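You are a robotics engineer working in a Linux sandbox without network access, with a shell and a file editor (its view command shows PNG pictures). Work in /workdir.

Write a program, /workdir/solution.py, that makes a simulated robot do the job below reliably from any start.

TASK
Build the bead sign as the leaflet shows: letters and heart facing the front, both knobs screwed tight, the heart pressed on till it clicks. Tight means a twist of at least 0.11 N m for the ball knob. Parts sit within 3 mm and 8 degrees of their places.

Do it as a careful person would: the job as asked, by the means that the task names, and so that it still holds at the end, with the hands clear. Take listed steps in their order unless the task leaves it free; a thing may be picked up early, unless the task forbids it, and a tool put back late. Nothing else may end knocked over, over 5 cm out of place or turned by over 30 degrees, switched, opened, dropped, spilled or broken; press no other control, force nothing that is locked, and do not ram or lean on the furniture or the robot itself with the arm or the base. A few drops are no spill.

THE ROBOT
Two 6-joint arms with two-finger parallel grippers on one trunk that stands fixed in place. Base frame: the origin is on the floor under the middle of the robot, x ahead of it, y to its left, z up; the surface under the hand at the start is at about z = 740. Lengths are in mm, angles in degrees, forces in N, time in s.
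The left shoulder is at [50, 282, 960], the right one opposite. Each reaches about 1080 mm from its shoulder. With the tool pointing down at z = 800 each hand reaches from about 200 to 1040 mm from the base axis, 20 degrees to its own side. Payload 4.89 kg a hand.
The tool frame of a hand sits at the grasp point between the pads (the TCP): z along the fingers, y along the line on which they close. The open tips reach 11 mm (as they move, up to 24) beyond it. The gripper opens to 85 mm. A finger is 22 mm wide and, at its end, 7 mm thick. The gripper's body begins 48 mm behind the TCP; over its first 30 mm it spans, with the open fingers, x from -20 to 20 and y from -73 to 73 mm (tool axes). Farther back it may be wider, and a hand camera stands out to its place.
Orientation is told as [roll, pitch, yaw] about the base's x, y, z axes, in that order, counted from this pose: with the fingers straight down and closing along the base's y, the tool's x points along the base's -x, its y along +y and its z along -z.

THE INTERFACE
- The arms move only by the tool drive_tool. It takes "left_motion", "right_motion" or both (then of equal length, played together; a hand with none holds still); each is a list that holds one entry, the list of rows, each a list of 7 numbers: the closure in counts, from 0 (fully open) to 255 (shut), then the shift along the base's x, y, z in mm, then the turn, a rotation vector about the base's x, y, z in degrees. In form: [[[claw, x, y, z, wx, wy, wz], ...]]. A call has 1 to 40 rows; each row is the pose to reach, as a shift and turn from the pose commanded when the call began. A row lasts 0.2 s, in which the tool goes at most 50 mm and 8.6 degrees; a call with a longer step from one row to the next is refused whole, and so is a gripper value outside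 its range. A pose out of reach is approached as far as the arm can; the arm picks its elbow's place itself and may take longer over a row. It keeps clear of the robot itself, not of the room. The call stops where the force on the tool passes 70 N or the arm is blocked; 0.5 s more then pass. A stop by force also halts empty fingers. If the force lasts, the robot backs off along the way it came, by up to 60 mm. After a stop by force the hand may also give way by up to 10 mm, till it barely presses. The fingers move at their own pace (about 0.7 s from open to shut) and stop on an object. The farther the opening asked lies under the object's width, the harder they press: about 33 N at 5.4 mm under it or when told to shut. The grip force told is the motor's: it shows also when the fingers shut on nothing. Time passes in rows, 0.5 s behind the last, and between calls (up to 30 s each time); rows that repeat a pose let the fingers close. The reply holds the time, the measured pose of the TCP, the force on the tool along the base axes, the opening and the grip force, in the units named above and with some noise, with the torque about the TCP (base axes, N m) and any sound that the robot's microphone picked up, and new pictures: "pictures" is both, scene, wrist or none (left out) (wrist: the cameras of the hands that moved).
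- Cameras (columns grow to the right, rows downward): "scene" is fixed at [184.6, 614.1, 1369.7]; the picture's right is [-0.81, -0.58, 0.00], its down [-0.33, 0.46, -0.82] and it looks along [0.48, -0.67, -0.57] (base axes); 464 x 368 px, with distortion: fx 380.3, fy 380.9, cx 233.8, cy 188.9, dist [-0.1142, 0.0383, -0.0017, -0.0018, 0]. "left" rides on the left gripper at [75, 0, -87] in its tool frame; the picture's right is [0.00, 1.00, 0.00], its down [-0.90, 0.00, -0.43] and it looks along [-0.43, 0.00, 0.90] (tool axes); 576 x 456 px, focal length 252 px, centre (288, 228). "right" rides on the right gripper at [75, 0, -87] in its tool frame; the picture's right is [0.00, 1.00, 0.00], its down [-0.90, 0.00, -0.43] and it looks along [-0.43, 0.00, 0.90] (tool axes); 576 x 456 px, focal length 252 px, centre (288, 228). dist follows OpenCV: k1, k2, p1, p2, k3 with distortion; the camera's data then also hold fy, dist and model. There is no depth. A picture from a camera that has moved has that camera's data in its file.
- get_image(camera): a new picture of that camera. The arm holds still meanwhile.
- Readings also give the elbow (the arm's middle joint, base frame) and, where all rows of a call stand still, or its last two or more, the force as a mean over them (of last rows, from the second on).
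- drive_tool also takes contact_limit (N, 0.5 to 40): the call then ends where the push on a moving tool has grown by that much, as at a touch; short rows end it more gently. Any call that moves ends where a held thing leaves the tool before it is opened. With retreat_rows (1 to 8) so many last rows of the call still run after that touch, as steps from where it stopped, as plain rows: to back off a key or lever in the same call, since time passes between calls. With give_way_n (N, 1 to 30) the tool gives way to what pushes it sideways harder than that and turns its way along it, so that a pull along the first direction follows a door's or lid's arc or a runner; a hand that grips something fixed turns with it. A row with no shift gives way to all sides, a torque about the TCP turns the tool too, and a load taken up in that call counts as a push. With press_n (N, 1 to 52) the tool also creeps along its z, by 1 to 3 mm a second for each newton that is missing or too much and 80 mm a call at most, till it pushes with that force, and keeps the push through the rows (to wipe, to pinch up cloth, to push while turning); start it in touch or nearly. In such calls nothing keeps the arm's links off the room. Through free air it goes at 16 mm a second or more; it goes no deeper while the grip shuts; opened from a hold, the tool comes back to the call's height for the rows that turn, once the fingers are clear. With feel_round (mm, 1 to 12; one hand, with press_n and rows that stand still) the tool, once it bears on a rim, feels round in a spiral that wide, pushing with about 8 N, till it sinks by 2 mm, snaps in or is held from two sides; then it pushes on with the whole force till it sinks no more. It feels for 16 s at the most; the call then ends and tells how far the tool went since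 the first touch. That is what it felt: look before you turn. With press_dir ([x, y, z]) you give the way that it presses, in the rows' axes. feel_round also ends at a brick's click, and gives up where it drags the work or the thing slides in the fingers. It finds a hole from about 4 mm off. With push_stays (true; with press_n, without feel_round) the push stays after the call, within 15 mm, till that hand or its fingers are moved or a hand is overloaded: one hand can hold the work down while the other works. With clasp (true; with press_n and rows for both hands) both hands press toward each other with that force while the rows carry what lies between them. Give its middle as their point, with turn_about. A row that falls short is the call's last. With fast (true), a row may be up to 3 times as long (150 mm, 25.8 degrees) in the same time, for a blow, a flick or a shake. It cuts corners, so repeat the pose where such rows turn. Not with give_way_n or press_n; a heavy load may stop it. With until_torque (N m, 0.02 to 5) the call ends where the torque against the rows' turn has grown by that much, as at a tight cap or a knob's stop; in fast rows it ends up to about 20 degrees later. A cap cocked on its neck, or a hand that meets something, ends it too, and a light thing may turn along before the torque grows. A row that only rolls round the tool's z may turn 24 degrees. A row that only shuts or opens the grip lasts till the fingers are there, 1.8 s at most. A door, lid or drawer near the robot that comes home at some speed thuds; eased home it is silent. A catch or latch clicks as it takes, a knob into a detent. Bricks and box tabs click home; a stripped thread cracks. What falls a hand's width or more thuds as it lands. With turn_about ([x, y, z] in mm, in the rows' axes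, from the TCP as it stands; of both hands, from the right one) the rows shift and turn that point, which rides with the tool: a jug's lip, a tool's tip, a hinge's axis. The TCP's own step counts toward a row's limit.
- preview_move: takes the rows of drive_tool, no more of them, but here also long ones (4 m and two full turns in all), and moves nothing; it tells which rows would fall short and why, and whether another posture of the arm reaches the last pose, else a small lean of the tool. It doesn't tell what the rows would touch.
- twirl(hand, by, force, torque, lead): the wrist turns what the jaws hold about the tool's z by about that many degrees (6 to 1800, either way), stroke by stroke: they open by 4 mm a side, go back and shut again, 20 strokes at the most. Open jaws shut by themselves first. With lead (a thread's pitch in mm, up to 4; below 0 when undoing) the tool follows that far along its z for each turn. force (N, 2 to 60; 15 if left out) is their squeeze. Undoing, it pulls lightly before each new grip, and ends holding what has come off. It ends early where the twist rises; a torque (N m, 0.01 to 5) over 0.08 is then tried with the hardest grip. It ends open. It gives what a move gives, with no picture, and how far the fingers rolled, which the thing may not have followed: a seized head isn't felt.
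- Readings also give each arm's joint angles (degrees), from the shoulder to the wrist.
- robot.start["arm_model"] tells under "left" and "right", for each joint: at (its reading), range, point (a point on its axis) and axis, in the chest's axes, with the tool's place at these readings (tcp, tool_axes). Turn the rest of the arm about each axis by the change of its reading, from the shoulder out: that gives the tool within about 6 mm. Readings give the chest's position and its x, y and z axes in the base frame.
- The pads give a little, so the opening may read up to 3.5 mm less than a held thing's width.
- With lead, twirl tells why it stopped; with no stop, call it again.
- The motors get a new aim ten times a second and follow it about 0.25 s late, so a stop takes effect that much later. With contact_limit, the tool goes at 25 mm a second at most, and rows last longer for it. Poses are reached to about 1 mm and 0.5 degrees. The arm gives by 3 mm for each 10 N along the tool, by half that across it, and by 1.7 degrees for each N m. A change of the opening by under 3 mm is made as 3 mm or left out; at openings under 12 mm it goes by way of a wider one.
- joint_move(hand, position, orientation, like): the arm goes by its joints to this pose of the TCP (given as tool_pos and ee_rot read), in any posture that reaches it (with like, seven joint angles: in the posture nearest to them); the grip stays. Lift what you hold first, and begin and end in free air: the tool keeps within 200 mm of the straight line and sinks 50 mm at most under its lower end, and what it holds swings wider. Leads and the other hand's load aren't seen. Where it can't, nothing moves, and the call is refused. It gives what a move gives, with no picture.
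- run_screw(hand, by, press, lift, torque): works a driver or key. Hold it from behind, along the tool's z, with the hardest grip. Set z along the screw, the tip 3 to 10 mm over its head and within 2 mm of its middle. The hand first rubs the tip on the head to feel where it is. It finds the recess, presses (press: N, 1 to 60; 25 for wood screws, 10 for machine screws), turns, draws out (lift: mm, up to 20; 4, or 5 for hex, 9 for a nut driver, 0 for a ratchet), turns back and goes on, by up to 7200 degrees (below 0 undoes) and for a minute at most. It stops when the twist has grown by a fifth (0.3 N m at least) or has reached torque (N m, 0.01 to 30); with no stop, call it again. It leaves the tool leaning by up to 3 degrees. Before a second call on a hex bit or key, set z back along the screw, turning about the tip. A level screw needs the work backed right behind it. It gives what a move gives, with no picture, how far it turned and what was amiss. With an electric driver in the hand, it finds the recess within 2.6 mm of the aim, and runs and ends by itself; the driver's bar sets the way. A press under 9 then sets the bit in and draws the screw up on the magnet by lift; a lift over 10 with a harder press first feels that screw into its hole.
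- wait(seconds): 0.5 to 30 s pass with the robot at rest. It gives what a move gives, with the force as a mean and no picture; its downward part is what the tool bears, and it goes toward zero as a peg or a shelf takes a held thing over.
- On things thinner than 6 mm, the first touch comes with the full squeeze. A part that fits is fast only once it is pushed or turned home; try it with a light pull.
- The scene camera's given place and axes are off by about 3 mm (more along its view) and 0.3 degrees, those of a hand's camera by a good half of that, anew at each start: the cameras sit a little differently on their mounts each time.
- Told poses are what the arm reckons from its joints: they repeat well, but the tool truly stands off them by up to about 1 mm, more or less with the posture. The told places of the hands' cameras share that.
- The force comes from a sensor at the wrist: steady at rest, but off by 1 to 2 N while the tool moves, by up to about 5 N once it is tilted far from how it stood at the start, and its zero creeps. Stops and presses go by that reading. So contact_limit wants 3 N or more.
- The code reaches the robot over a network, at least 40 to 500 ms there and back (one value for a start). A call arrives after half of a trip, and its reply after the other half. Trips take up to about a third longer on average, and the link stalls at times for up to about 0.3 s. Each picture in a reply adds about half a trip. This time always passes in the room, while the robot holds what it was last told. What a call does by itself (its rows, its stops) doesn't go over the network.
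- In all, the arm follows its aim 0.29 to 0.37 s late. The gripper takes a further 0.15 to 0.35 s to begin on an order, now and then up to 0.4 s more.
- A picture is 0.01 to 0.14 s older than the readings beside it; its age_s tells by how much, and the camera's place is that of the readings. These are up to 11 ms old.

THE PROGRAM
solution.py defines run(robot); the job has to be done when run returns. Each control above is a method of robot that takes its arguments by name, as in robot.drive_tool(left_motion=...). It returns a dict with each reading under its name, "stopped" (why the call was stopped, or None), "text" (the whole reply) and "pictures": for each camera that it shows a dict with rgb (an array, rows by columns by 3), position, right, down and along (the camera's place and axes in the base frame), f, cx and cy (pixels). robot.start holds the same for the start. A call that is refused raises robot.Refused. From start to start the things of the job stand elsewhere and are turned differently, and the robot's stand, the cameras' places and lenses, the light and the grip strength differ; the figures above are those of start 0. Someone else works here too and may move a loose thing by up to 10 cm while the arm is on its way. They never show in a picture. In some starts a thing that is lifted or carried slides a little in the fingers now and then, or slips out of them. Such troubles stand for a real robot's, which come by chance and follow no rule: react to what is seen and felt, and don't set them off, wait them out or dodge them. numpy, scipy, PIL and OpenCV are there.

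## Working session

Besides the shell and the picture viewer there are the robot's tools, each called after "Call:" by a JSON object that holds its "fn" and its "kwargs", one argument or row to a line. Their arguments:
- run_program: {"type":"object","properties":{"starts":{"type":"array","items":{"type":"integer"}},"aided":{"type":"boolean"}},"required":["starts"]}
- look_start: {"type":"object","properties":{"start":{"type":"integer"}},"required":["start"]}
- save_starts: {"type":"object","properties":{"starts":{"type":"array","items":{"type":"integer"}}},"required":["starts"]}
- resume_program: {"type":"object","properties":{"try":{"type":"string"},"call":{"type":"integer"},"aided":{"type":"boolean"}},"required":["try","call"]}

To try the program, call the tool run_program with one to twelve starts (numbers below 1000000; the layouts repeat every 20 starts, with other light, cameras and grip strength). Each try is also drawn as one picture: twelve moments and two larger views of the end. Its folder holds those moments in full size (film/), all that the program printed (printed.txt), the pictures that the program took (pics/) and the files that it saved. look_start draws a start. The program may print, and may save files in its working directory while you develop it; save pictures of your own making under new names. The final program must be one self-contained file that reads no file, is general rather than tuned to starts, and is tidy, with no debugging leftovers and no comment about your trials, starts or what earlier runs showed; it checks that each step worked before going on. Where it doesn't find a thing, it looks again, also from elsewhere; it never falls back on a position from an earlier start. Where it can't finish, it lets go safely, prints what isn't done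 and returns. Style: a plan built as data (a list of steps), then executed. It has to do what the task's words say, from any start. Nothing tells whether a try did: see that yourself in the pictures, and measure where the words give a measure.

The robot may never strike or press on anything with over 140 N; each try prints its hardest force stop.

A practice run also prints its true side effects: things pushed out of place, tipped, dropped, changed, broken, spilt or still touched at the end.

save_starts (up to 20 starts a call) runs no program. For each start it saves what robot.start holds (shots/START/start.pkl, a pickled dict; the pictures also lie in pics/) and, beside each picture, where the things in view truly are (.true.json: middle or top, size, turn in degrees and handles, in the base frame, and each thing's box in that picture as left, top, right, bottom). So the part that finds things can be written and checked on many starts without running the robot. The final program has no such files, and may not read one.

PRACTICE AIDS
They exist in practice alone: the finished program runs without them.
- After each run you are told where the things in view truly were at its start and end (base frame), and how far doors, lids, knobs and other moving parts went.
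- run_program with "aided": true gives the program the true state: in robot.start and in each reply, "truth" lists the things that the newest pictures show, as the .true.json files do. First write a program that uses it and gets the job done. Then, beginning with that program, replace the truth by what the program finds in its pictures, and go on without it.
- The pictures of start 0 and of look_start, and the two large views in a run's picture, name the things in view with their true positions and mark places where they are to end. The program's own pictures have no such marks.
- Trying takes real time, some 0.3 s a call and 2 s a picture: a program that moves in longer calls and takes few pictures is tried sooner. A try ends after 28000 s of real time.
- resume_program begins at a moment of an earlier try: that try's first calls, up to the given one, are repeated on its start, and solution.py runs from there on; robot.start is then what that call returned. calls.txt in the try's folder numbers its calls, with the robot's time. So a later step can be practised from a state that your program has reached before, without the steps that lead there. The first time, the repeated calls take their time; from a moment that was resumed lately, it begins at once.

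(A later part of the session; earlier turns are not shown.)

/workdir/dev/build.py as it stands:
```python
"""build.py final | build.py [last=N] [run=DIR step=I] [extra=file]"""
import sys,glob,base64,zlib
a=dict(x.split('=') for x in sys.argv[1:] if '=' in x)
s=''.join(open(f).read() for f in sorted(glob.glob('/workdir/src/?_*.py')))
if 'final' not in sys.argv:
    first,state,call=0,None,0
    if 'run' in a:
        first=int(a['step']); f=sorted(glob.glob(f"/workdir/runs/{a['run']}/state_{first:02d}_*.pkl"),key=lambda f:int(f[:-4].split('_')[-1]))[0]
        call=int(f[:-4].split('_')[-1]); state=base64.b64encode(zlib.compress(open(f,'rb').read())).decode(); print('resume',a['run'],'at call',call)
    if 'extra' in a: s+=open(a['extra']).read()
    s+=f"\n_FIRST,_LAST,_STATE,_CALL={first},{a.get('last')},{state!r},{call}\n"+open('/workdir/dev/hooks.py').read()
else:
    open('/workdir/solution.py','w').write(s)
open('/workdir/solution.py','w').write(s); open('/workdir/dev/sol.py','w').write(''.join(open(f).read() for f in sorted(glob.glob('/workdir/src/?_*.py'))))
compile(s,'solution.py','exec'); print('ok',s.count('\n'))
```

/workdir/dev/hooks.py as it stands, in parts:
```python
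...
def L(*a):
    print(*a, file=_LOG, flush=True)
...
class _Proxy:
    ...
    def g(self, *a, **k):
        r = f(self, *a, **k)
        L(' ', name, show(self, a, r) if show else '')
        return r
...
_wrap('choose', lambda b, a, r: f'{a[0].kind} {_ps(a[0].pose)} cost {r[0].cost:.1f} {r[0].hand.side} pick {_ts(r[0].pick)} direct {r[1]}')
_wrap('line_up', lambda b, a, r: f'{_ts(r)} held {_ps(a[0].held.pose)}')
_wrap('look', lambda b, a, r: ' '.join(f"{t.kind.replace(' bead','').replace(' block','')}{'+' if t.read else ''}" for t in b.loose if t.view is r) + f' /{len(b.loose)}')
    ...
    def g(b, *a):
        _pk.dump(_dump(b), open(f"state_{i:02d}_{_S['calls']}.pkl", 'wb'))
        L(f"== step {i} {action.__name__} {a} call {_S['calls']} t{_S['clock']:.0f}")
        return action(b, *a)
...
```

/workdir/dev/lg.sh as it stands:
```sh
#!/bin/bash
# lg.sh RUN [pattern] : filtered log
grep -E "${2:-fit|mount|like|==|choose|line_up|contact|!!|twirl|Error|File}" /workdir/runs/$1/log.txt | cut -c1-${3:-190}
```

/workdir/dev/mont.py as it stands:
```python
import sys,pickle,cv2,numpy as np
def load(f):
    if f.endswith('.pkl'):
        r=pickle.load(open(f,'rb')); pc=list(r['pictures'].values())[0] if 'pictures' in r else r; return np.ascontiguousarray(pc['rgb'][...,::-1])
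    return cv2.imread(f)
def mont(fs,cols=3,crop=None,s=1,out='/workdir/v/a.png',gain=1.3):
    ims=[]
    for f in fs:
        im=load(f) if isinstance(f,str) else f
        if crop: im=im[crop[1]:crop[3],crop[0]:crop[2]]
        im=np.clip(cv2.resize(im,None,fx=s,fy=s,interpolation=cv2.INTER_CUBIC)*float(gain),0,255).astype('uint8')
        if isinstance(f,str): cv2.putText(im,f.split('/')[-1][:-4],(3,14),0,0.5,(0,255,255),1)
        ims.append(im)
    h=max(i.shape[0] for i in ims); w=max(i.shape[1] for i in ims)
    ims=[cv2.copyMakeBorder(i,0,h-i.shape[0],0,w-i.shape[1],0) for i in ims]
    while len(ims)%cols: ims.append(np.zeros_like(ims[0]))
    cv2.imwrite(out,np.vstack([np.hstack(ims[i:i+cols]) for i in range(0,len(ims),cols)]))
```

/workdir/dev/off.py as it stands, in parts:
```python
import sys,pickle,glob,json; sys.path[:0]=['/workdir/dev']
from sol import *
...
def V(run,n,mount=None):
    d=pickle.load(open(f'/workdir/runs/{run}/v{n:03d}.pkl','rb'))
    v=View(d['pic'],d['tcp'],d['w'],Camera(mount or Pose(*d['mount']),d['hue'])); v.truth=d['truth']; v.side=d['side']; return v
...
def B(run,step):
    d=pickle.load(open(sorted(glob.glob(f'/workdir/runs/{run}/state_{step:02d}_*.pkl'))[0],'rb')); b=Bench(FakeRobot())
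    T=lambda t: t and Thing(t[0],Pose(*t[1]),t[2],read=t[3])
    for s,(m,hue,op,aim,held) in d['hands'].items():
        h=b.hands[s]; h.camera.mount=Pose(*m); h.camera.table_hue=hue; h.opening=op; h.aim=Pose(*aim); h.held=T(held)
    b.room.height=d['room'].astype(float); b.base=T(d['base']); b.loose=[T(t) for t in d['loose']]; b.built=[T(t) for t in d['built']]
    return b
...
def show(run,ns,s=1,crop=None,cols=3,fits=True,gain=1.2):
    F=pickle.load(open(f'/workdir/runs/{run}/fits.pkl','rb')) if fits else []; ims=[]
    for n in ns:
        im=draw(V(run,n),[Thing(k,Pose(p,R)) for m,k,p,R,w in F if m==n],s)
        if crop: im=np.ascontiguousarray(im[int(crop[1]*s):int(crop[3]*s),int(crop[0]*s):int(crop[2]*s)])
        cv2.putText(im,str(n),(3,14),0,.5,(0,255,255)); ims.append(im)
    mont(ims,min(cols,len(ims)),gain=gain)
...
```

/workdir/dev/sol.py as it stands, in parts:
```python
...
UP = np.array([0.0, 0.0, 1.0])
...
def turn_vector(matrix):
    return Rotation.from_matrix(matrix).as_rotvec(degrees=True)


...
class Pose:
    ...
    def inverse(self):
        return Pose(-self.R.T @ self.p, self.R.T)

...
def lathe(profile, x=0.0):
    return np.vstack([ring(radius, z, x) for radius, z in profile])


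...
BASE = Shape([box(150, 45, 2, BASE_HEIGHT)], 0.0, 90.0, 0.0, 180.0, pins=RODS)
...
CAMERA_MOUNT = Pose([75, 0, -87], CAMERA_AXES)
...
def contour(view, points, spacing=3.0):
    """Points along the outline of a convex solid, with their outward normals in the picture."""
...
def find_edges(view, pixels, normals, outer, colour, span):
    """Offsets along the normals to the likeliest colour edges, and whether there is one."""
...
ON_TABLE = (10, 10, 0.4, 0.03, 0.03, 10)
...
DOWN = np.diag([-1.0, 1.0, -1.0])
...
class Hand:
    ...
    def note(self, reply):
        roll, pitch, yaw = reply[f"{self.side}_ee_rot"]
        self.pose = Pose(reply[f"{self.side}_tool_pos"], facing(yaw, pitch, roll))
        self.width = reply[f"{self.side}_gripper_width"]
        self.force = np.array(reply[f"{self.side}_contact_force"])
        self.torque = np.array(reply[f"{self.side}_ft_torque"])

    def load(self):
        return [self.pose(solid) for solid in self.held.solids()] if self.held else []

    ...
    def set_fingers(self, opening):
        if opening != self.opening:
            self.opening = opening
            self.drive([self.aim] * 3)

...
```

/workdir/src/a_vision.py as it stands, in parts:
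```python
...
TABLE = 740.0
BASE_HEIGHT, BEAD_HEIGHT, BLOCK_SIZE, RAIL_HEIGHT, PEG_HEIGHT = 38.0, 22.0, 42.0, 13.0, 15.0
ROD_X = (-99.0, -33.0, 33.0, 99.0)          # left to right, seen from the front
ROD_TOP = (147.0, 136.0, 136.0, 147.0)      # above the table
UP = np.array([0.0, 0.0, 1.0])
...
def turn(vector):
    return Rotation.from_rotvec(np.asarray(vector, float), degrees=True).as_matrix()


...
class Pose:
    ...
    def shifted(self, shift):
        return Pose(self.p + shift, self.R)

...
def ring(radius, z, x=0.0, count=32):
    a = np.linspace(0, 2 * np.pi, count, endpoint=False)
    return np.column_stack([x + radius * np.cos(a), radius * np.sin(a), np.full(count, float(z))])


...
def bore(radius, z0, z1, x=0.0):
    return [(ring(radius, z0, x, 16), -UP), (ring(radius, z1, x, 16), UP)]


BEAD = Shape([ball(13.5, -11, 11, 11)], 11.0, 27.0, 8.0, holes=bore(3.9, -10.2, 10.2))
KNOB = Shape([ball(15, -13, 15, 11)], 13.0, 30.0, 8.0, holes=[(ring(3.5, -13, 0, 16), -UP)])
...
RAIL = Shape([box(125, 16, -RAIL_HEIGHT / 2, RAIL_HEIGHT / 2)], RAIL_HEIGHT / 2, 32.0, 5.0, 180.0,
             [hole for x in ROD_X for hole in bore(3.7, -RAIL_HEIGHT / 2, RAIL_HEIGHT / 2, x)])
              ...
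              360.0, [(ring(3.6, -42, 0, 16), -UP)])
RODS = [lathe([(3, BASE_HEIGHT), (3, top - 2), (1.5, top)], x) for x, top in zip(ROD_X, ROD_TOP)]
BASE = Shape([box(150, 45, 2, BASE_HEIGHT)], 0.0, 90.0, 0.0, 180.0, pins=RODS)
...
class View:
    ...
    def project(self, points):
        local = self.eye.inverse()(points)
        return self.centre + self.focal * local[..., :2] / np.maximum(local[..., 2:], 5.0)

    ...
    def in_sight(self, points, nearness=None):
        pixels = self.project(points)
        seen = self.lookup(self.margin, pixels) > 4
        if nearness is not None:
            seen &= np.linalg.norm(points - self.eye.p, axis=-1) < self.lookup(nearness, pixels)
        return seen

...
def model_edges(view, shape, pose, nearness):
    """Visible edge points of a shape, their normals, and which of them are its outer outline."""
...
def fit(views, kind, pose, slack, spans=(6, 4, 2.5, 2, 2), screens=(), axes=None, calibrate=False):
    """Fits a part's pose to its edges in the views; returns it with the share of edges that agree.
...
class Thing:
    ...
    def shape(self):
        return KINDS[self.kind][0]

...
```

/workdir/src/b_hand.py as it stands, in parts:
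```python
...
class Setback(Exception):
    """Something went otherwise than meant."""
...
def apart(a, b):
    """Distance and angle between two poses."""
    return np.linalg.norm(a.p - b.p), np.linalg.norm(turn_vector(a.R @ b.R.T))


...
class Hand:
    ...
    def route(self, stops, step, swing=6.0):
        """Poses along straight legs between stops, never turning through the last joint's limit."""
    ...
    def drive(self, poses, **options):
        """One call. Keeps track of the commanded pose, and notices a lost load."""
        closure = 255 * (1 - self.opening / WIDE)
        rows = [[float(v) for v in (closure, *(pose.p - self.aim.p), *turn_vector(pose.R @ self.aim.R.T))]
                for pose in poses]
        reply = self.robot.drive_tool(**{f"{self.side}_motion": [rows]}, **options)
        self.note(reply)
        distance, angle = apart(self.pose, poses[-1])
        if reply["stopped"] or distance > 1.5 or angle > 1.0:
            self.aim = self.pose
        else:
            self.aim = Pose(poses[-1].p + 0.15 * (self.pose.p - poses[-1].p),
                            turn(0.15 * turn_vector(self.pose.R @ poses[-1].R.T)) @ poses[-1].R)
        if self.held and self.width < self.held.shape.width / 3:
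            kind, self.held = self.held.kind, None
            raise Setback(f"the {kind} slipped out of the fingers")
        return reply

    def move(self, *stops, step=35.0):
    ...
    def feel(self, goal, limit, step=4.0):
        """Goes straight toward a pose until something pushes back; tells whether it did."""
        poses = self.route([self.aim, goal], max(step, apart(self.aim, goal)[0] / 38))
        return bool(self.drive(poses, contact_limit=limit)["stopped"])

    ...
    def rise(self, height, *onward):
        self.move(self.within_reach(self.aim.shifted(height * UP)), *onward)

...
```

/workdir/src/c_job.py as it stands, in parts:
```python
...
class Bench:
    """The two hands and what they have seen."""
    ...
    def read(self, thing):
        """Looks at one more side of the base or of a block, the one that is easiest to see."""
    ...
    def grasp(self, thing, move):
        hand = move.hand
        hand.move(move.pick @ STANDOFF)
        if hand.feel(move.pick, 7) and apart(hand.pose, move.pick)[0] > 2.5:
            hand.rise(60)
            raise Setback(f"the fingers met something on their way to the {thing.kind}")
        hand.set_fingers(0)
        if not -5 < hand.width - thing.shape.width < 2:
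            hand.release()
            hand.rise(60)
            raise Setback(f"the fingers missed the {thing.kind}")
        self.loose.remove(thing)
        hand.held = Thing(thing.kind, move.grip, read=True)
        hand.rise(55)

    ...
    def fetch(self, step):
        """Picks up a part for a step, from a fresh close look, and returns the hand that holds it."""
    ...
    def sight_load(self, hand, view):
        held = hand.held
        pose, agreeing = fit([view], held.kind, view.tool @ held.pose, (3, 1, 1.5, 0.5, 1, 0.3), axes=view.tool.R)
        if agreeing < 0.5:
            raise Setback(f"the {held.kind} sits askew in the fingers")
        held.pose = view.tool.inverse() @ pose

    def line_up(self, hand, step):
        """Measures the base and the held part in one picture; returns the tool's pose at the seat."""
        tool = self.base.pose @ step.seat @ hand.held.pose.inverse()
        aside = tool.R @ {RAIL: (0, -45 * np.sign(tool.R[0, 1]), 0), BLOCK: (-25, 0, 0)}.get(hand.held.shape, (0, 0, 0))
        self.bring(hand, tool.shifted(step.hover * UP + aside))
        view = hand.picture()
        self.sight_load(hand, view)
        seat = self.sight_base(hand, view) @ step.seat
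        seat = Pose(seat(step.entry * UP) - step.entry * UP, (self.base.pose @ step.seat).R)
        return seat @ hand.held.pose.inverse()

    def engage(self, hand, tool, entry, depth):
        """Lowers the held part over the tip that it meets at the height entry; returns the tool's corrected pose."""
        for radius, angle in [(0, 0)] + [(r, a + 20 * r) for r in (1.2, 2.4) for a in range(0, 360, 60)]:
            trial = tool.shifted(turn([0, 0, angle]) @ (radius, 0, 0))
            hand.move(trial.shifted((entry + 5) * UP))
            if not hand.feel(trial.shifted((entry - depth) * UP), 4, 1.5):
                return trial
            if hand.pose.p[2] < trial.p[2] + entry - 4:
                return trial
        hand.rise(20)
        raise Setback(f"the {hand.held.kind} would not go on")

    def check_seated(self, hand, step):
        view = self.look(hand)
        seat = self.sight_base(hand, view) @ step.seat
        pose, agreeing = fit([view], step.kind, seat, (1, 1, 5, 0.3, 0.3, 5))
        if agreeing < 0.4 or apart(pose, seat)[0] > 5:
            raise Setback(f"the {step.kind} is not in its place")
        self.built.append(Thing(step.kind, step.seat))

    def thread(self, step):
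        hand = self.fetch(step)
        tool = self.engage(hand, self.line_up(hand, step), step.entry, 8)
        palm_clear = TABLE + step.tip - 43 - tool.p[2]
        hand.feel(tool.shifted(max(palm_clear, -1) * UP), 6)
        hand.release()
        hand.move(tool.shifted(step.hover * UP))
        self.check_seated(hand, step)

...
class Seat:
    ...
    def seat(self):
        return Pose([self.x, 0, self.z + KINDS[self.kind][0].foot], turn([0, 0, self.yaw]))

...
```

```bash
cd /workdir
python3 - <<'E'
import sys; sys.path.insert(0,'/workdir/dev')
from off import *
ims=[]
for run,ns in (('010_start0',[14,16,18,19]),):
  for n in ns:
    v=V(run,n,B(run,4).hands['right'].camera.mount)
    q,ag=fit([v],'base',Pose([660,-59.5,740],turn([0,0,-90])),(10,10,1,.15,.15,5))
    for x,top in zip(ROD_X,(147,138,138,147)):
        c=v.project(q([x,0,top-4]))
        if not v.in_sight(q([[x,0,top]]))[0]: continue
        s=12; M=np.array([[s,0,120-s*c[0]],[0,s,150-s*c[1]]]); im=cv2.warpAffine(v.rgb[...,::-1].astype('u1'),M,(240,300),flags=cv2.INTER_CUBIC)
        for z in (top,top-8):
            for u in v.project(q(ring(3,z,x,24))): cv2.circle(im,tuple(np.round(M@[*u,1]).astype(int)),1,(0,255,255) if z==top else (0,0,255),-1)
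        cv2.putText(im,f'{n} {x}',(3,14),0,.5,(0,255,255)); ims.append(im)
mont(ims,7,gain=1.1)
E
```

```text
(no output)
```

View /workdir/v/a.png

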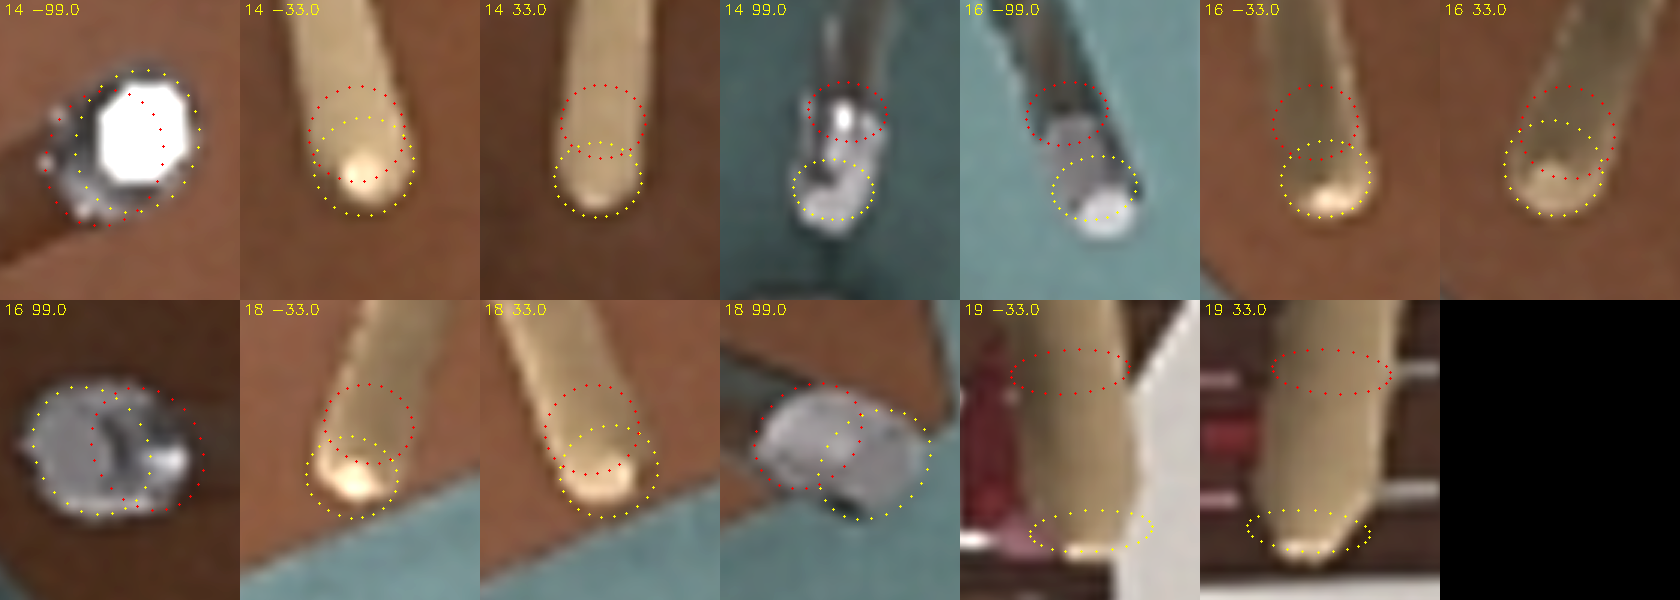

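```bash
cd /workdir; python3 - <<'E'
import sys; sys.path.insert(0,'/workdir/dev')
from off import *
import sol
pins=[lathe([(3,38),(3,t-a),(r,t)],x) for x,(t,a,r) in zip(ROD_X,[(147.5,1,2.1),(139,3,1.3),(139,3,1.3),(147.5,1,2.1)])]
res={0:[],1:[]}
for run in ('009_start0','010_start0'):
  for ns in (range(7,13),range(13,19)):
    BASE.pins=[]
    vs=[V(run,n,CAMERA_MOUNT) for n in ns]
    for v in vs: v.camera=vs[0].camera
    p,ag=fit(vs,'base',Pose([659.5,-60,740],turn([0,0,-90])),ON_TABLE,(8,5,3,2,2,2),calibrate=True); d=CAMERA_MOUNT.inverse()@vs[0].camera.mount
    print(p.p,ag,d.p,turn_vector(d.R))
    for v in vs:
      q,ag=fit([v],'base',p,(1,1,.5,.03,.03,1),(2,2))
      for i,pin in enumerate(pins):
        P,N=contour(v,q(pin),.7); px=v.project(P); up=v.project(P+UP)-px; g=(up*N).sum(1)
        k=(g>0.85*np.linalg.norm(up,axis=1))&v.in_sight(P)&(g>.3)
        if k.sum()<2: continue
        o,f=find_edges(v,px[k],N[k],np.zeros(k.sum(),bool),'brown',2)
        res[int(i in(1,2))].append((g[k].mean(),np.median(o)))
for k,r in res.items():
    r=np.array(r); print(k,len(r),np.polyfit(r[:,0],r[:,1],1),np.percentile(r[:,1],[10,25,50,75,90]),np.median(r[:,0]))
E
```

```text
[659.44 -60.26 739.98] 0.9390432098765432 [ 0.27  2.2  -0.38] [0.15 0.12 0.09]
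[659.94 -59.45 739.92] 0.9519685039370078 [ 0.02  0.08 -5.55] [0.18 0.05 0.03]
[659.33 -60.38 739.97] 0.9459876543209876 [ 0.46  1.44 -0.51] [0.05 0.08 0.06]
[659.87 -59.55 739.93] 0.9566587864460205 [ 0.32 -0.18 -5.38] [ 0.15  0.01 -0.05]
0 38 [0.36 0.08] [-0.91 -0.09  0.38  1.04  1.26] 0.49786753793717886
1 36 [ 1.99 -0.63] [-0.43 -0.04  0.28  0.59  0.79] 0.38642673026976365
```

```bash
cd /workdir; python3 - <<'E'
s=open('/workdir/src/a_vision.py').read()
s=s.replace("ROD_TOP = (147.0, 136.0, 136.0, 147.0) ","ROD_TOP = (147.0, 139.0, 139.0, 147.0) ")
s=s.replace("42.0, 13.0, 15.0","42.0, 14.0, 14.0")
s=s.replace("RODS = [lathe([(3, BASE_HEIGHT), (3, top - 2), (1.5, top)], x) for x, top in zip(ROD_X, ROD_TOP)]","""RODS = [lathe([(3, BASE_HEIGHT), (3, top - taper), (end, top + 0.7)], x)
        for x, top, taper, end in zip(ROD_X, ROD_TOP, (0.5, 3, 3, 0.5), (2.1, 1.3, 1.3, 2.1))]""")
open('/workdir/src/a_vision.py','w').write(s)
s=open('/workdir/src/b_hand.py').read()
a=s.index("        distance, angle = apart(self.pose, poses[-1])"); b=s.index("        if self.held and self.width")
s=s[:a]+'''        aim = poses[-1]
        if reply["stopped"]:
            aim = min(self.route([self.aim, *poses], 0.3, 0.3), key=lambda pose: sum(apart(pose, self.pose)))
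        distance, angle = apart(self.pose, aim)
        trust = 1.0 if distance > 1.5 or angle > 1.0 else 0.15
        self.aim = Pose(aim.p + trust * (self.pose.p - aim.p), turn(trust * turn_vector(self.pose.R @ aim.R.T)) @ aim.R)
'''+s[b:]
open('/workdir/src/b_hand.py','w').write(s)
s=open('/workdir/src/c_job.py').read()
a=s.index("        return seat @ hand.held.pose.inverse()\n"); b=s.index("    def check_seated")
s=s[:a]+'''        return seat

    def engage(self, hand, seat, entry, depth):
        """Taps the held part on the tips below it, at the likeliest place each time, till it goes on by depth.

        Returns the tool's pose at the seat as found.
        """
        held = hand.held
        holes = np.array([(x, 0, -held.shape.foot) for x in (ROD_X[::3] if held.shape is RAIL else [0])])
        errors = self.chance.standard_t(4, (2000, 3)) * (0.7, 0.7, 0.2 if held.shape is RAIL else 0)
        errors[0] = 0
        guesses = [Pose(seat.p + (x, y, 0), turn([0, 0, twist]) @ seat.R) for x, y, twist in errors]
        spots = np.array([guess(holes)[:, :2] for guess in guesses])
        fits = np.linalg.norm(spots[:400, None] - spots, axis=3).max(axis=2) < 0.6
        belief, best = np.ones(len(spots)), 0
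        for _ in range(16):
            tool = guesses[best] @ held.pose.inverse()
            hand.move(tool.shifted((entry + 4) * UP))
            if not hand.feel(tool.shifted((entry - depth) * UP), 4, 1.5):
                return tool
            miss = np.linalg.norm(spots - (hand.pose @ held.pose)(holes)[:, :2], axis=2).max(axis=1)
            on_shoulder = hand.pose.p[2] < tool.p[2] + entry - 4
            belief *= np.interp(miss, (0.3, 0.7, 1.2, 1.6), (0.1, 1, 1, 0.05) if on_shoulder else (0.02, 0.1, 0.8, 1))
            best = (fits @ belief).argmax()
            hand.rise(tool.p[2] + entry + 2 - hand.aim.p[2])
        hand.rise(20)
        raise Setback(f"the {held.kind} would not go on")

'''+s[b:]
s=s.replace("step.entry, 8)","step.entry, 13)")
s=s.replace("BLOCK: (-25, 0, 0)","BLOCK: (-18, 0, 0)")
s=s.replace('''        hand.feel(tool.shifted(max(palm_clear, -1) * UP), 6)
''','''        end = tool.shifted(max(palm_clear, -1) * UP)
        for _ in range(5):
            if not hand.feel(end, 6) or hand.pose.p[2] < end.p[2] + 3.5:
                break
            end = end.shifted((hand.pose.p - end.p + 0.2 * hand.force) * (1, 1, 0))
''')
open('/workdir/src/c_job.py','w').write(s)
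E
sed -i "s/lambda b, a, r: f'{_ts(r)} held/lambda b, a, r: f'{_ps(r)} held/" dev/hooks.py
python3 dev/build.py run=011_start0 step=9 last=17 | head -0; python3 dev/build.py run=010_start0 step=8 last=17
```

```text
resume 010_start0 at call 107
ok 1330Exception ignored on flushing sys.stdout:
BrokenPipeError: [Errno 32] Broken pipe
```

Call:
{"fn": "resume_program", "kwargs": {
  "try": "runs/010_start0",
  "call": 107,
  "aided": true
}}

```text
start 0: the program ran to its end; ended at 657 s after 190 calls; force stops 0; side effects: ls high2 is still touched; picture: runs/012_start0/film.png
truly, at the start (base frame, mm): sign base middle [659.0, -60.0, 814.0], turned -90.0 degrees; red sign bead middle [572.0, -257.0, 751.0], turned -72.0 degrees; beige sign bead middle [644.0, -390.0, 751.0], turned -125.0 degrees; beige sign bead middle [766.0, -271.0, 751.0], turned -108.0 degrees; red sign bead middle [568.0, -182.0, 751.0], turned -107.0 degrees; pink sign bead middle [488.0, -371.0, 751.0], turned -81.0 degrees; white sign bead middle [645.0, -248.0, 751.0], turned -95.0 degrees; white sign bead middle [683.0, -332.0, 751.0], turned -73.0 degrees; pink sign bead middle [575.0, -316.0, 751.0], turned -127.0 degrees; red letter block middle [512.0, 55.0, 761.0], turned 169.0 degrees; white letter block middle [782.0, -72.0, 761.0], turned 121.0 degrees; pink letter block middle [528.0, 236.0, 761.0], turned 140.0 degrees; grey letter block middle [831.0, 256.0, 761.0], turned -133.0 degrees; top rail middle [517.0, -175.0, 754.0], turned 88.0 degrees; ball knob middle [771.0, -192.0, 754.0], turned -107.0 degrees; ball knob middle [803.0, -330.0, 754.0], turned -159.0 degrees
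truly, at the end (base frame, mm): sign base middle [659.0, -60.0, 814.0], turned -90.0 degrees; beige sign bead middle [659.0, -27.0, 789.0], turned -16.0 degrees; red sign bead middle [659.0, 39.0, 789.0], turned -11.0 degrees; white sign bead middle [659.0, -27.0, 853.0], turned -81.0 degrees; white sign bead middle [658.0, -93.0, 909.0], turned 16.0 degrees; pink sign bead middle [660.0, 38.0, 853.0], turned -35.0 degrees; red letter block middle [660.0, 39.0, 821.0], turned -90.0 degrees; white letter block middle [660.0, -27.0, 821.0], turned -90.0 degrees; pink letter block middle [659.0, -94.0, 821.0], turned -90.0 degrees; grey letter block middle [659.0, -159.0, 821.0], turned -90.0 degrees; top rail middle [517.0, -175.0, 754.0], turned 88.0 degrees; ball knob middle [771.0, -192.0, 754.0], turned -107.0 degrees; ball knob middle [803.0, -330.0, 754.0], turned -159.0 degrees; heart topper middle [765.0, 174.0, 750.0], turned -15.0 degrees; leaflet middle [967.0, -13.0, 873.0], turned -86.0 degrees; ribbon spool middle [986.0, -320.0, 756.0], turned -10.0 degrees
ion.py", line 1327, in run
    _run(_Proxy(robot))
    ~~~~^^^^^^^^^^^^^^^
  File "solution.py", line 1235, in run
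    action(bench, *arguments)
    ~~~~~~^^^^^^^^^^^^^^^^^^^
  File "solution.py", line 1313, in g
    return action(b, *a)
  File "solution.py", line 1160, in thread
    tool = self.engage(hand, self.line_up(hand, step), step.entry, 13)
  File "solution.py", line 1148, in engage
    raise Setback(f"the {held.kind} would not go on")
<run_path>.Setback: the white bead would not go on

calls 297 clock 656.7 cpu 8 setbacks ['#297 the white bead would not go on']
```

```bash
cd /workdir; dev/lg.sh 012_start0 "fit.sight|==|limit': [46]" 140 | sed -e "s/drive //; s/{'contact_limit': /L/" | head -64; python3 - <<'E'
import sys; sys.path.insert(0,'/workdir/dev')
from off import *
F=pickle.load(open('/workdir/runs/012_start0/fits.pkl','rb'))
ns=[m for m,k,p,R,w in F if w in('sight_load',) and 'bead' in k]
show('012_start0',ns,s=2.5,crop=(188,60,388,340),cols=4)
E
```

```text
== step 8 thread (Seat(kind='L block', x=-99.0, z=60.0, tip=147.0, yaw=0.0),) call 107 t0
   fit[sight_load] L block v2 ag 1.00 d[-0.44, 0.05, 0.56] w[-0.12, -0.33, -0.04] -> [659.2  57.7 932.8] r[ -0.2   0.2 -90. ]
   fit[sight_base] base v2 ag 0.93 d[0.73, -0.65, -1.4] w[0.02, -0.07, -0.01] -> [660.5 -59.9 738.6] r[  0.1   0.  -89.9]
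   #119 t280 r n12 L4} p[660.3  39.1 925.5] r[ 0.1  0.2 90. ] F[ 0.2 -0.5  0.8] Tz0.010 w42.1 stopped in row 11 (righ
   #122 t286 r n12 L4} p[660.4  38.8 925.2] r[-0.2  0.2 90. ] F[0.  0.8 0.7] Tz0.010 w42.1 stopped in row 11 (right h
   #125 t290 r n12 L4} p[660.   38.3 933.4] r[-0.2  0.3 90. ] F[ 0.1 -0.6  0.6] Tz0.020 w42.1 stopped in row 6 (right
   #128 t295 r n12 L4} p[660.5  39.7 919.6] r[-0.2  0.3 90. ] F[ 0.  -0.4  0.4] Tz0.000 w42.1 
   #129 t300 r n19 L6} p[660.5  39.9 846.5] r[-0.2  0.3 90. ] F[-0.3 -1.1  4.4] Tz0.030 w42.1 
   fit[sight_base] base v3 ag 0.89 d[0.09, 0.15, -0.26] w[0.08, -0.07, -0.04] -> [660.6 -59.7 739.7] r[  0.1   0.1 -89.9]
== step 9 thread (Seat(kind='O block', x=-33.0, z=60.0, tip=139.0, yaw=0.0),) call 132 t305
   fit[sight_load] O block v9 ag 0.99 d[0.18, 0.04, 0.29] w[0.03, 0.44, -0.17] -> [660.3  -8.5 932.4] r[  0.2  -0.4 -89.7]
   fit[sight_base] base v9 ag 0.94 d[-0.24, 0.76, -0.76] w[0.07, -0.11, 0.01] -> [660.3 -59.  739.2] r[  0.1   0.1 -89.9]
   #163 t389 r n12 L4} p[660.6 -26.2 911.8] r[ 0.1 -0.5 90.1] F[-0.2 -0.3 -0.2] Tz0.000 w42.1 
   #164 t393 r n17 L6} p[660.5 -26.2 846.9] r[ 0.1 -0.4 90.1] F[-0.9 -0.7  4.9] Tz0.000 w42.1 
   fit[sight_base] base v10 ag 0.91 d[0.15, -0.79, -0.55] w[-0.02, -0.12, 0.02] -> [660.5 -59.8 739.4] r[  0.1  -0.  -89.9]
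== step 10 thread (Seat(kind='V block', x=33.0, z=60.0, tip=139.0, yaw=0.0),) call 167 t398
   fit[sight_load] V block v15 ag 1.00 d[0.0, 0.22, 0.19] w[-0.1, 0.37, -0.07] -> [660.3 -74.6 932.8] r[ -0.3  -0.4 -89.9]
   fit[sight_base] base v15 ag 0.92 d[-1.35, -0.36, -0.22] w[0.11, -0.01, -0.2] -> [659.1 -60.1 739.8] r[  0.    0.1 -90.1]
   #188 t452 l n12 L4} p[658.8 -93.7 912. ] r[-0.2 -0.3 90. ] F[ 0.5 -0.1 -0.4] Tz0.020 w42.1 
   #189 t456 l n17 L6} p[659.  -93.7 847.1] r[-0.2 -0.2 90. ] F[-0.1  0.1 -0.3] Tz0.010 w42.1 stopped in row 17 (left
   fit[sight_base] base v16 ag 0.91 d[-0.04, -0.27, -0.81] w[-0.06, 0.02, -0.04] -> [659.1 -60.4 739.2] r[ -0.   -0.1 -90.1]
== step 11 thread (Seat(kind='E block', x=99.0, z=60.0, tip=147.0, yaw=0.0),) call 192 t461
   fit[sight_load] E block v18 ag 0.97 d[-0.3, 0.18, 0.25] w[-0.01, 0.19, 0.01] -> [ 658.8 -141.2  932.4] r[ -0.3  -0.5 -90. ]
   fit[sight_base] base v18 ag 0.89 d[0.14, 0.08, -0.42] w[-0.12, -0.03, 0.04] -> [659.2 -60.3 739.6] r[  0.   -0.1 -90.1]
   #203 t488 l n12 L4} p[ 659.1 -159.6  920.7] r[ 0.  -0.2 90. ] F[-0.2 -0.2 -1. ] Tz0.020 w42.1 
   #204 t492 l n19 L6} p[ 659.3 -159.6  846.8] r[ 0.  -0.2 90. ] F[-0.6  0.2  2.4] Tz-0.010 w42.1 
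   fit[sight_base] base v19 ag 0.91 d[0.12, -0.08, -0.68] w[-0.09, -0.02, -0.02] -> [659.4 -60.4 739.3] r[  0.   -0.1 -90.1]
== step 12 thread (Seat(kind='pink bead', x=-99.0, z=102.0, tip=147.0, yaw=0.0),) call 207 t497
   fit[sight_load] pink bead v21 ag 0.91 d[-1.0, 0.03, 1.0] w[-0.09, 0.22, -0.01] -> [658.9  39.8 922.2] r[ -0.2  -0.2 -90.2]
   fit[sight_base] base v21 ag 0.96 d[1.19, 0.66, -0.7] w[-0.01, -0.15, 0.19] -> [660.5 -59.7 739.3] r[  0.1  -0.  -89.9]
   #220 t529 r n12 L4} p[660.   38.7 901.3] r[-0.3 -0.3 90.3] F[ 0.  -0.1  0.1] Tz-0.010 w26.5 
   #221 t532 r n9 L6} p[660.2  38.7 869. ] r[-0.3 -0.4 90.3] F[-0.1  1.8  2.7] Tz0.000 w26.5 
   fit[sight_base] base v22 ag 0.94 d[-0.0, 0.03, -0.75] w[-0.02, -0.16, -0.0] -> [660.5 -59.7 739.2] r[  0.2  -0.  -89.9]
== step 13 thread (Seat(kind='white bead', x=-33.0, z=102.0, tip=139.0, yaw=0.0),) call 224 t536
   fit[sight_load] white bead v24 ag 0.76 d[-0.01, 0.09, -0.62] w[-0.0, 0.23, 0.0] -> [660.1 -26.5 923.6] r[ -0.3  -0.2 -90. ]
   fit[sight_base] base v24 ag 0.96 d[-0.24, 0.31, -0.59] w[0.13, -0.12, 0.01] -> [660.3 -59.4 739.4] r[  0.1   0.1 -89.9]
   #235 t560 r n12 L4} p[660.  -27.  891.7] r[-0.1 -0.4 90. ] F[-0.2 -0.3 -0.6] Tz-0.010 w26.5 
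   #236 t562 r n7 L6} p[659.9 -26.6 869.2] r[-0.1 -0.4 90. ] F[ 0.1 -0.2  0.7] Tz0.000 w26.5 stopped in row 7 (right 
   fit[sight_base] base v25 ag 0.88 d[-0.16, -0.17, -0.5] w[0.11, -0.14, 0.02] -> [660.1 -59.6 739.5] r[  0.1   0.1 -89.9]
== step 14 thread (Seat(kind='white bead', x=33.0, z=102.0, tip=139.0, yaw=0.0),) call 239 t567
   fit[sight_load] white bead v27 ag 0.64 d[2.48, 0.11, -4.09] w[0.01, 0.27, 0.0] -> [660.  -95.1 927.4] r[ -0.2  -0.1 -90. ]
   fit[sight_base] base v27 ag 0.94 d[-0.19, -0.13, -0.26] w[0.02, -0.12, 0.0] -> [660.  -59.7 739.7] r[  0.1   0.  -89.9]
   #250 t592 r n12 L4} p[659.9 -91.2 901.1] r[ 0.  -0.5 90. ] F[ 0.  -0.2 -0.4] Tz0.000 w26.5 stopped in row 6 (right
   #253 t596 r n12 L4} p[660.1 -90.6 901.9] r[ 0.  -0.5 90. ] F[ 0.1 -0.7 -0.3] Tz0.000 w26.5 stopped in row 5 (right
   #256 t600 r n12 L4} p[659.4 -91.  901.2] r[-0.1 -0.5 90. ] F[ 0.5 -0.4  0. ] Tz-0.010 w26.5 stopped in row 6 (righ
   #259 t604 r n12 L4} p[659.4 -89.7 902.1] r[ 0.1  0.2 90. ] F[ 0.   0.4 -0.3] Tz-0.020 w26.5 stopped in row 5 (righ
   #262 t608 r n12 L4} p[660.4 -89.5 902.4] r[ 0.  -0.3 90.4] F[ 0.  -0.1 -0.5] Tz-0.010 w26.5 stopped in row 5 (righ
   #265 t612 r n12 L4} p[660.5 -90.5 900.8] r[ 0.  -0.3 90.4] F[-0.5 -0.5 -0.1] Tz-0.010 w26.5 stopped in row 6 (righ
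   #268 t616 r n12 L4} p[659.3 -90.5 900.2] r[ 0.  -0.2 89.9] F[ 0.9 -0.5 -0.8] Tz-0.010 w26.5 stopped in row 6 (righ
   #271 t620 r n12 L4} p[659.3 -89.  902.1] r[ 0.  -0.3 89.9] F[ 0.5 -0.3 -0.1] Tz0.000 w26.5 stopped in row 6 (right
   #274 t625 r n12 L4} p[658.9 -90.7 895.4] r[ 0.  -0.3 89.9] F[ 0.9 -0.6 -1. ] Tz-0.010 w26.5 stopped in row 10 (rig
   #277 t629 r n12 L4} p[659.1 -90.8 900.4] r[-0.1 -0.2 90.4] F[ 1.7 -0.8 -0.8] Tz-0.020 w26.5 stopped in row 7 (righ
   #280 t634 r n12 L4} p[659.1 -90.8 896.5] r[ 0.  -0.3 89.9] F[ 0.4 -0.7 -0.8] Tz-0.020 w26.5 stopped in row 10 (rig
   #283 t638 r n12 L4} p[658.9 -90.4 901.1] r[-0.2 -0.3 89.9] F[ 0.4 -0.3 -0.3] Tz-0.010 w26.5 stopped in row 6 (righ
   #286 t642 r n12 L4} p[659.3 -90.7 900.7] r[ 0.1  0.  89.9] F[ 1.7  0.  -0.9] Tz-0.010 w26.5 stopped in row 6 (righ
   #289 t646 r n12 L4} p[658.8 -90.7 901.1] r[-0.1 -0.2 90.3] F[ 1.1 -0.4 -0.2] Tz0.000 w26.5 stopped in row 6 (right
   #292 t650 r n12 L4} p[658.4 -90.8 902. ] r[-0.2 -0.1 90.3] F[ 2.5 -0.6 -0.1] Tz-0.010 w26.5 stopped in row 6 (righ
   #295 t654 r n12 L4} p[659.  -91.2 899.9] r[-0.2 -0.3 90.3] F[ 2.2  1.8 -1.8] Tz0.000 w26.5 stopped in row 6 (right
```

View /workdir/v/a.png

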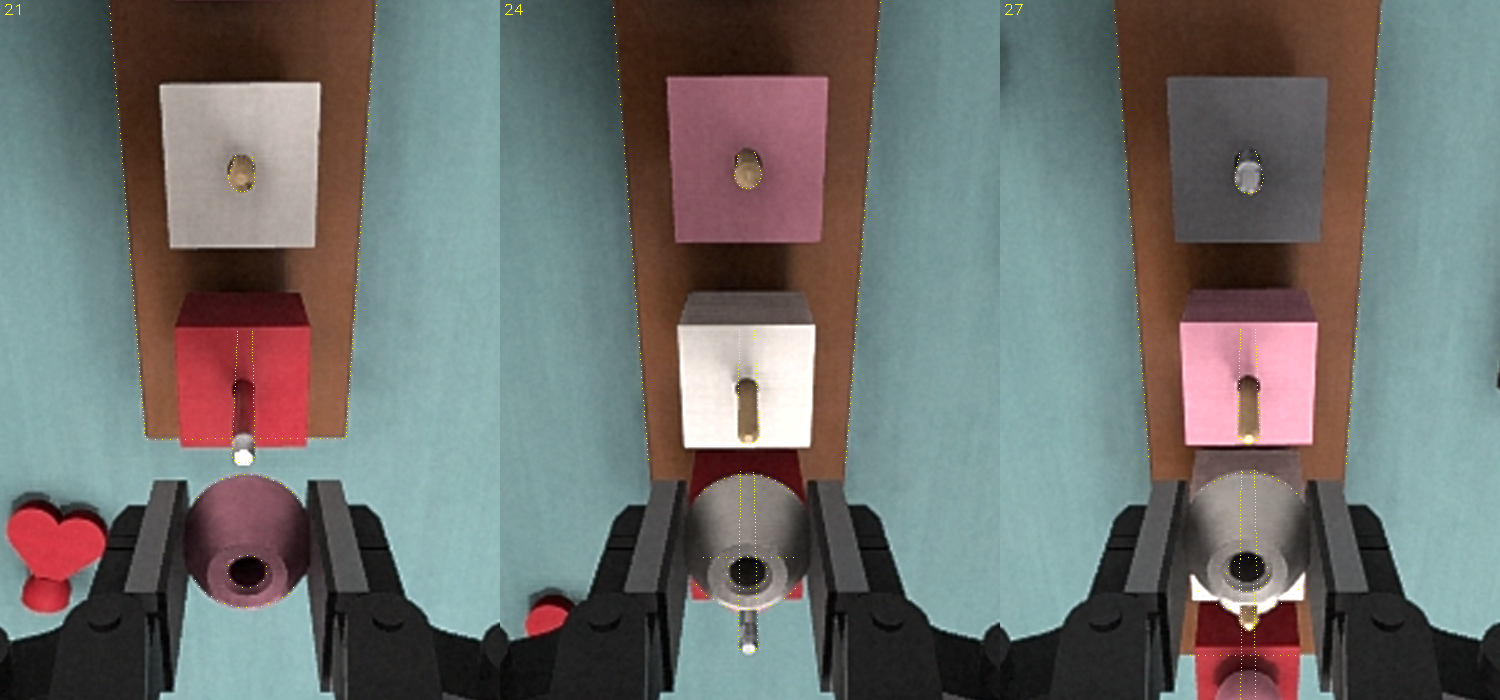

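```bash
cd /workdir; python3 - <<'E'
import sys; sys.path.insert(0,'/workdir/dev')
from off import *
ims=[]
for run in ('010_start0','012_start0'):
  F=pickle.load(open(f'/workdir/runs/{run}/fits.pkl','rb'))
  for n,k,p,R,w in F:
    if w!='sight_load' or 'bead' not in k: continue
    v=V(run,n); g=v.tool@Pose([0,0,15.8],DOWN)
    h,ag=fit([v],k,g,(2,1,.2,.1,.1,.1),(3,2,2),axes=v.tool.R); print(k,ag,(v.tool.inverse()@h).p)
    if len(ims)<4 and n in (21,27,24) and (run[2]=='2' or n==21):
        s=7; c=v.project(h.p); M=np.array([[s,0,210-s*c[0]],[0,s,210-s*c[1]]]); im=cv2.warpAffine(np.clip(v.rgb[...,::-1]*1.5,0,255).astype('u1'),M,(420,440),flags=cv2.INTER_CUBIC)
        for u in v.project(np.vstack([model_edges(v,BEAD,h,None)[0],h(ring(7.83,11))])): cv2.circle(im,tuple(np.round(M@[*u,1]).astype(int)),1,(0,255,255),-1)
        ims.append(im)
mont(ims,4,gain=1)
E
```

```text
red bead 0.8695652173913043 [-0.51  0.11 15.84]
beige bead 0.8125 [-0.3   0.12 15.81]
beige bead 0.7446808510638298 [-0.3   0.07 15.77]
red bead 0.8541666666666666 [-0.88  0.11 15.82]
pink bead 0.8444444444444444 [-0.44  0.08 15.84]
white bead 0.782608695652174 [-0.51  0.23 15.77]
white bead 0.5777777777777777 [ 0.34  0.05 15.81]
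```

View /workdir/v/a.png

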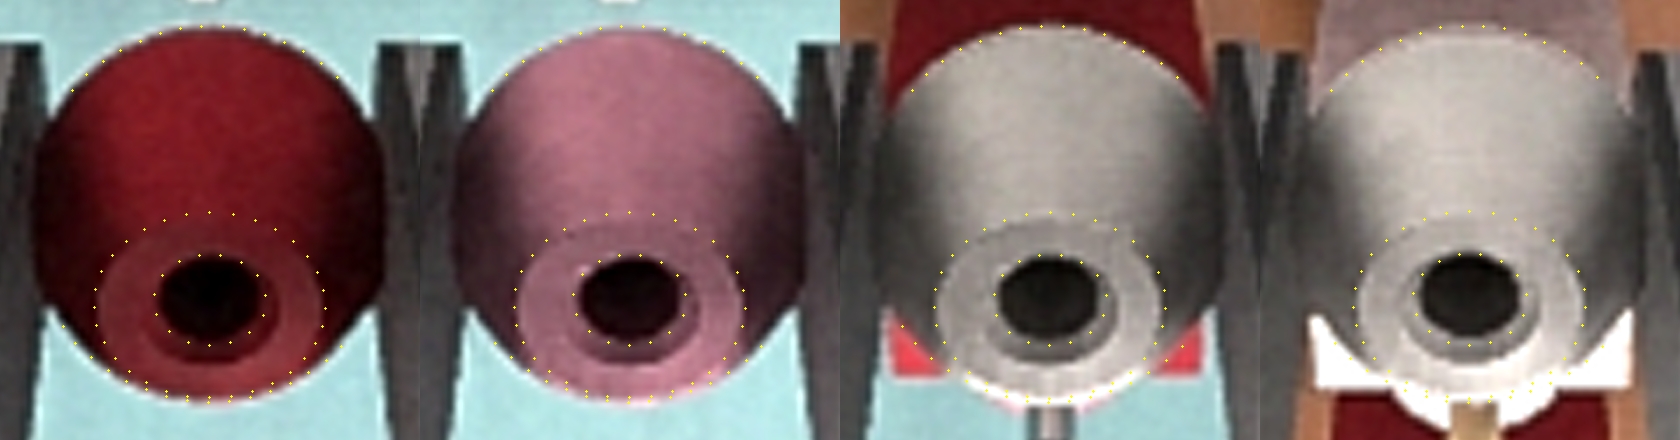

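```bash
cd /workdir; python3 - <<'E'
s=open('/workdir/src/a_vision.py').read()
s=s.replace("holes=bore(3.9, -10.2, 10.2)","holes=bore(3.5, -10, 10)")
open('/workdir/src/a_vision.py','w').write(s)
s=open('/workdir/src/c_job.py').read()
s=s.replace("(3, 1, 1.5, 0.5, 1, 0.3), axes","(2, 0.5, 0.25, 0.3, 0.5, 0.3), (4, 3, 2, 2), axes")
s=s.replace("""        hand.held = Thing(thing.kind, move.grip, read=True)
""","""        hand.held = Thing(thing.kind, move.grip.shifted((0, 0, hand.pose.p[2] - move.pick.p[2])), read=True)
""")
open('/workdir/src/c_job.py','w').write(s)
E
cat > dev/x2.py <<'E'

def _screw(self, step):
    hand = self.fetch(step)
    seat = self.line_up(hand, step)
    tool = seat @ hand.held.pose.inverse()
    for d in [(0,1),(0,2),(0,3),(0,-1),(0,-2),(0,-3),(1,0),(-1,0),(0,0)] if step.x<0 else [(0,0)]:
        trial = tool.shifted([*d,0])
        hand.move(trial.shifted((step.entry + 5) * UP))
        st=hand.feel(trial.shifted(-1 * UP), 4, 1)
        L('PROBE',d,st,np.round(hand.pose.p-tool.p,1),hand.force)
        if d!=(0,0): hand.move(hand.aim.shifted((tool.p[2]+step.entry+5-hand.aim.p[2])*UP))
    hand.held=None
    for i in range(4):
        r=self.robot.twirl(hand=hand.side,by=720,force=15,torque=0.16,lead=1.0)
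        hand.note(r); hand.aim=hand.pose; L('TW',r['stopped'],hand.pose.p-tool.p, [k for k in r if not k.startswith(('left','right'))]); L(r['text'])
        if r['stopped']: break
    hand.opening=round(hand.width); hand.set_fingers(46)
    hand.move(tool.shifted(step.hover * UP))
    self.check_seated(hand, step)
PLAN=[(_screw,s[1]) if s[0] is Bench.screw_on else s for s in PLAN]
E
python3 dev/build.py run=012_start0 step=14 last=19 extra=dev/x2.py; tail -3 runs/012_start0/calls.txt | cut -c1-200
```

```text
resume 012_start0 at call 239
ok 1350
295 654.4 s drive_tool
296 655.6 s drive_tool
297 656.7 s drive_tool
```

Call:
{"fn": "resume_program", "kwargs": {
  "try": "runs/012_start0",
  "call": 239,
  "aided": true
}}

```text
start 0: the program ran to its end; ended at 750 s after 100 calls; force stops 0; side effects: ls rail is still touched; picture: runs/013_start0/film.png
truly, at the start (base frame, mm): sign base middle [659.0, -60.0, 814.0], turned -90.0 degrees; red sign bead middle [572.0, -257.0, 751.0], turned -72.0 degrees; beige sign bead middle [644.0, -390.0, 751.0], turned -125.0 degrees; beige sign bead middle [766.0, -271.0, 751.0], turned -108.0 degrees; red sign bead middle [568.0, -182.0, 751.0], turned -107.0 degrees; pink sign bead middle [488.0, -371.0, 751.0], turned -81.0 degrees; white sign bead middle [645.0, -248.0, 751.0], turned -95.0 degrees; white sign bead middle [683.0, -332.0, 751.0], turned -73.0 degrees; pink sign bead middle [575.0, -316.0, 751.0], turned -127.0 degrees; red letter block middle [512.0, 55.0, 761.0], turned 169.0 degrees; white letter block middle [782.0, -72.0, 761.0], turned 121.0 degrees; pink letter block middle [528.0, 236.0, 761.0], turned 140.0 degrees; grey letter block middle [831.0, 256.0, 761.0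], turned -133.0 degrees; top rail middle [517.0, -175.0, 754.0], turned 88.0 degrees; ball knob middle [771.0, -192.0, 754.0], turned -107.0 degrees; ball knob middle [803.0, -330.0, 754.0], turned -159.0 degrees
truly, at the end (base frame, mm): sign base middle [659.0, -60.0, 814.0], turned -90.0 degrees; red sign bead middle [660.0, -159.0, 789.0], turned 23.0 degrees; beige sign bead middle [660.0, -93.0, 789.0], turned -16.0 degrees; beige sign bead middle [659.0, -27.0, 789.0], turned -16.0 degrees; red sign bead middle [659.0, 39.0, 789.0], turned -11.0 degrees; pink sign bead middle [659.0, -159.0, 853.0], turned 25.0 degrees; pink sign bead middle [660.0, 38.0, 853.0], turned -35.0 degrees; red letter block middle [660.0, 39.0, 821.0], turned -90.0 degrees; white letter block middle [660.0, -27.0, 821.0], turned -90.0 degrees; pink letter block middle [659.0, -94.0, 821.0], turned -90.0 degrees; grey letter block middle [659.0, -159.0, 821.0], turned -90.0 degrees; top rail middle [660.0, -25.0, 925.0], turned 90.0 degrees; ball knob middle [771.0, -192.0, 754.0], turned -107.0 degrees; ball knob middle [803.0, -330.0, 754.0], turned -159.0 degrees; heart topper middle [765.0, 174.0, 750.0], turned -15.0 degrees; leaflet middle [967.0, -13.0, 873.0], turned -86.0 degrees
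"solution.py", line 1347, in run
    _run(_Proxy(robot))
    ~~~~^^^^^^^^^^^^^^^
  File "solution.py", line 1235, in run
    action(bench, *arguments)
    ~~~~~~^^^^^^^^^^^^^^^^^^^
  File "solution.py", line 1333, in g
    return action(b, *a)
  File "solution.py", line 1160, in thread
    tool = self.engage(hand, self.line_up(hand, step), step.entry, 13)
  File "solution.py", line 1148, in engage
    raise Setback(f"the {held.kind} would not go on")
<run_path>.Setback: the rail would not go on

calls 339 clock 750.3 cpu 5 setbacks ['#339 the rail would not go on']
```

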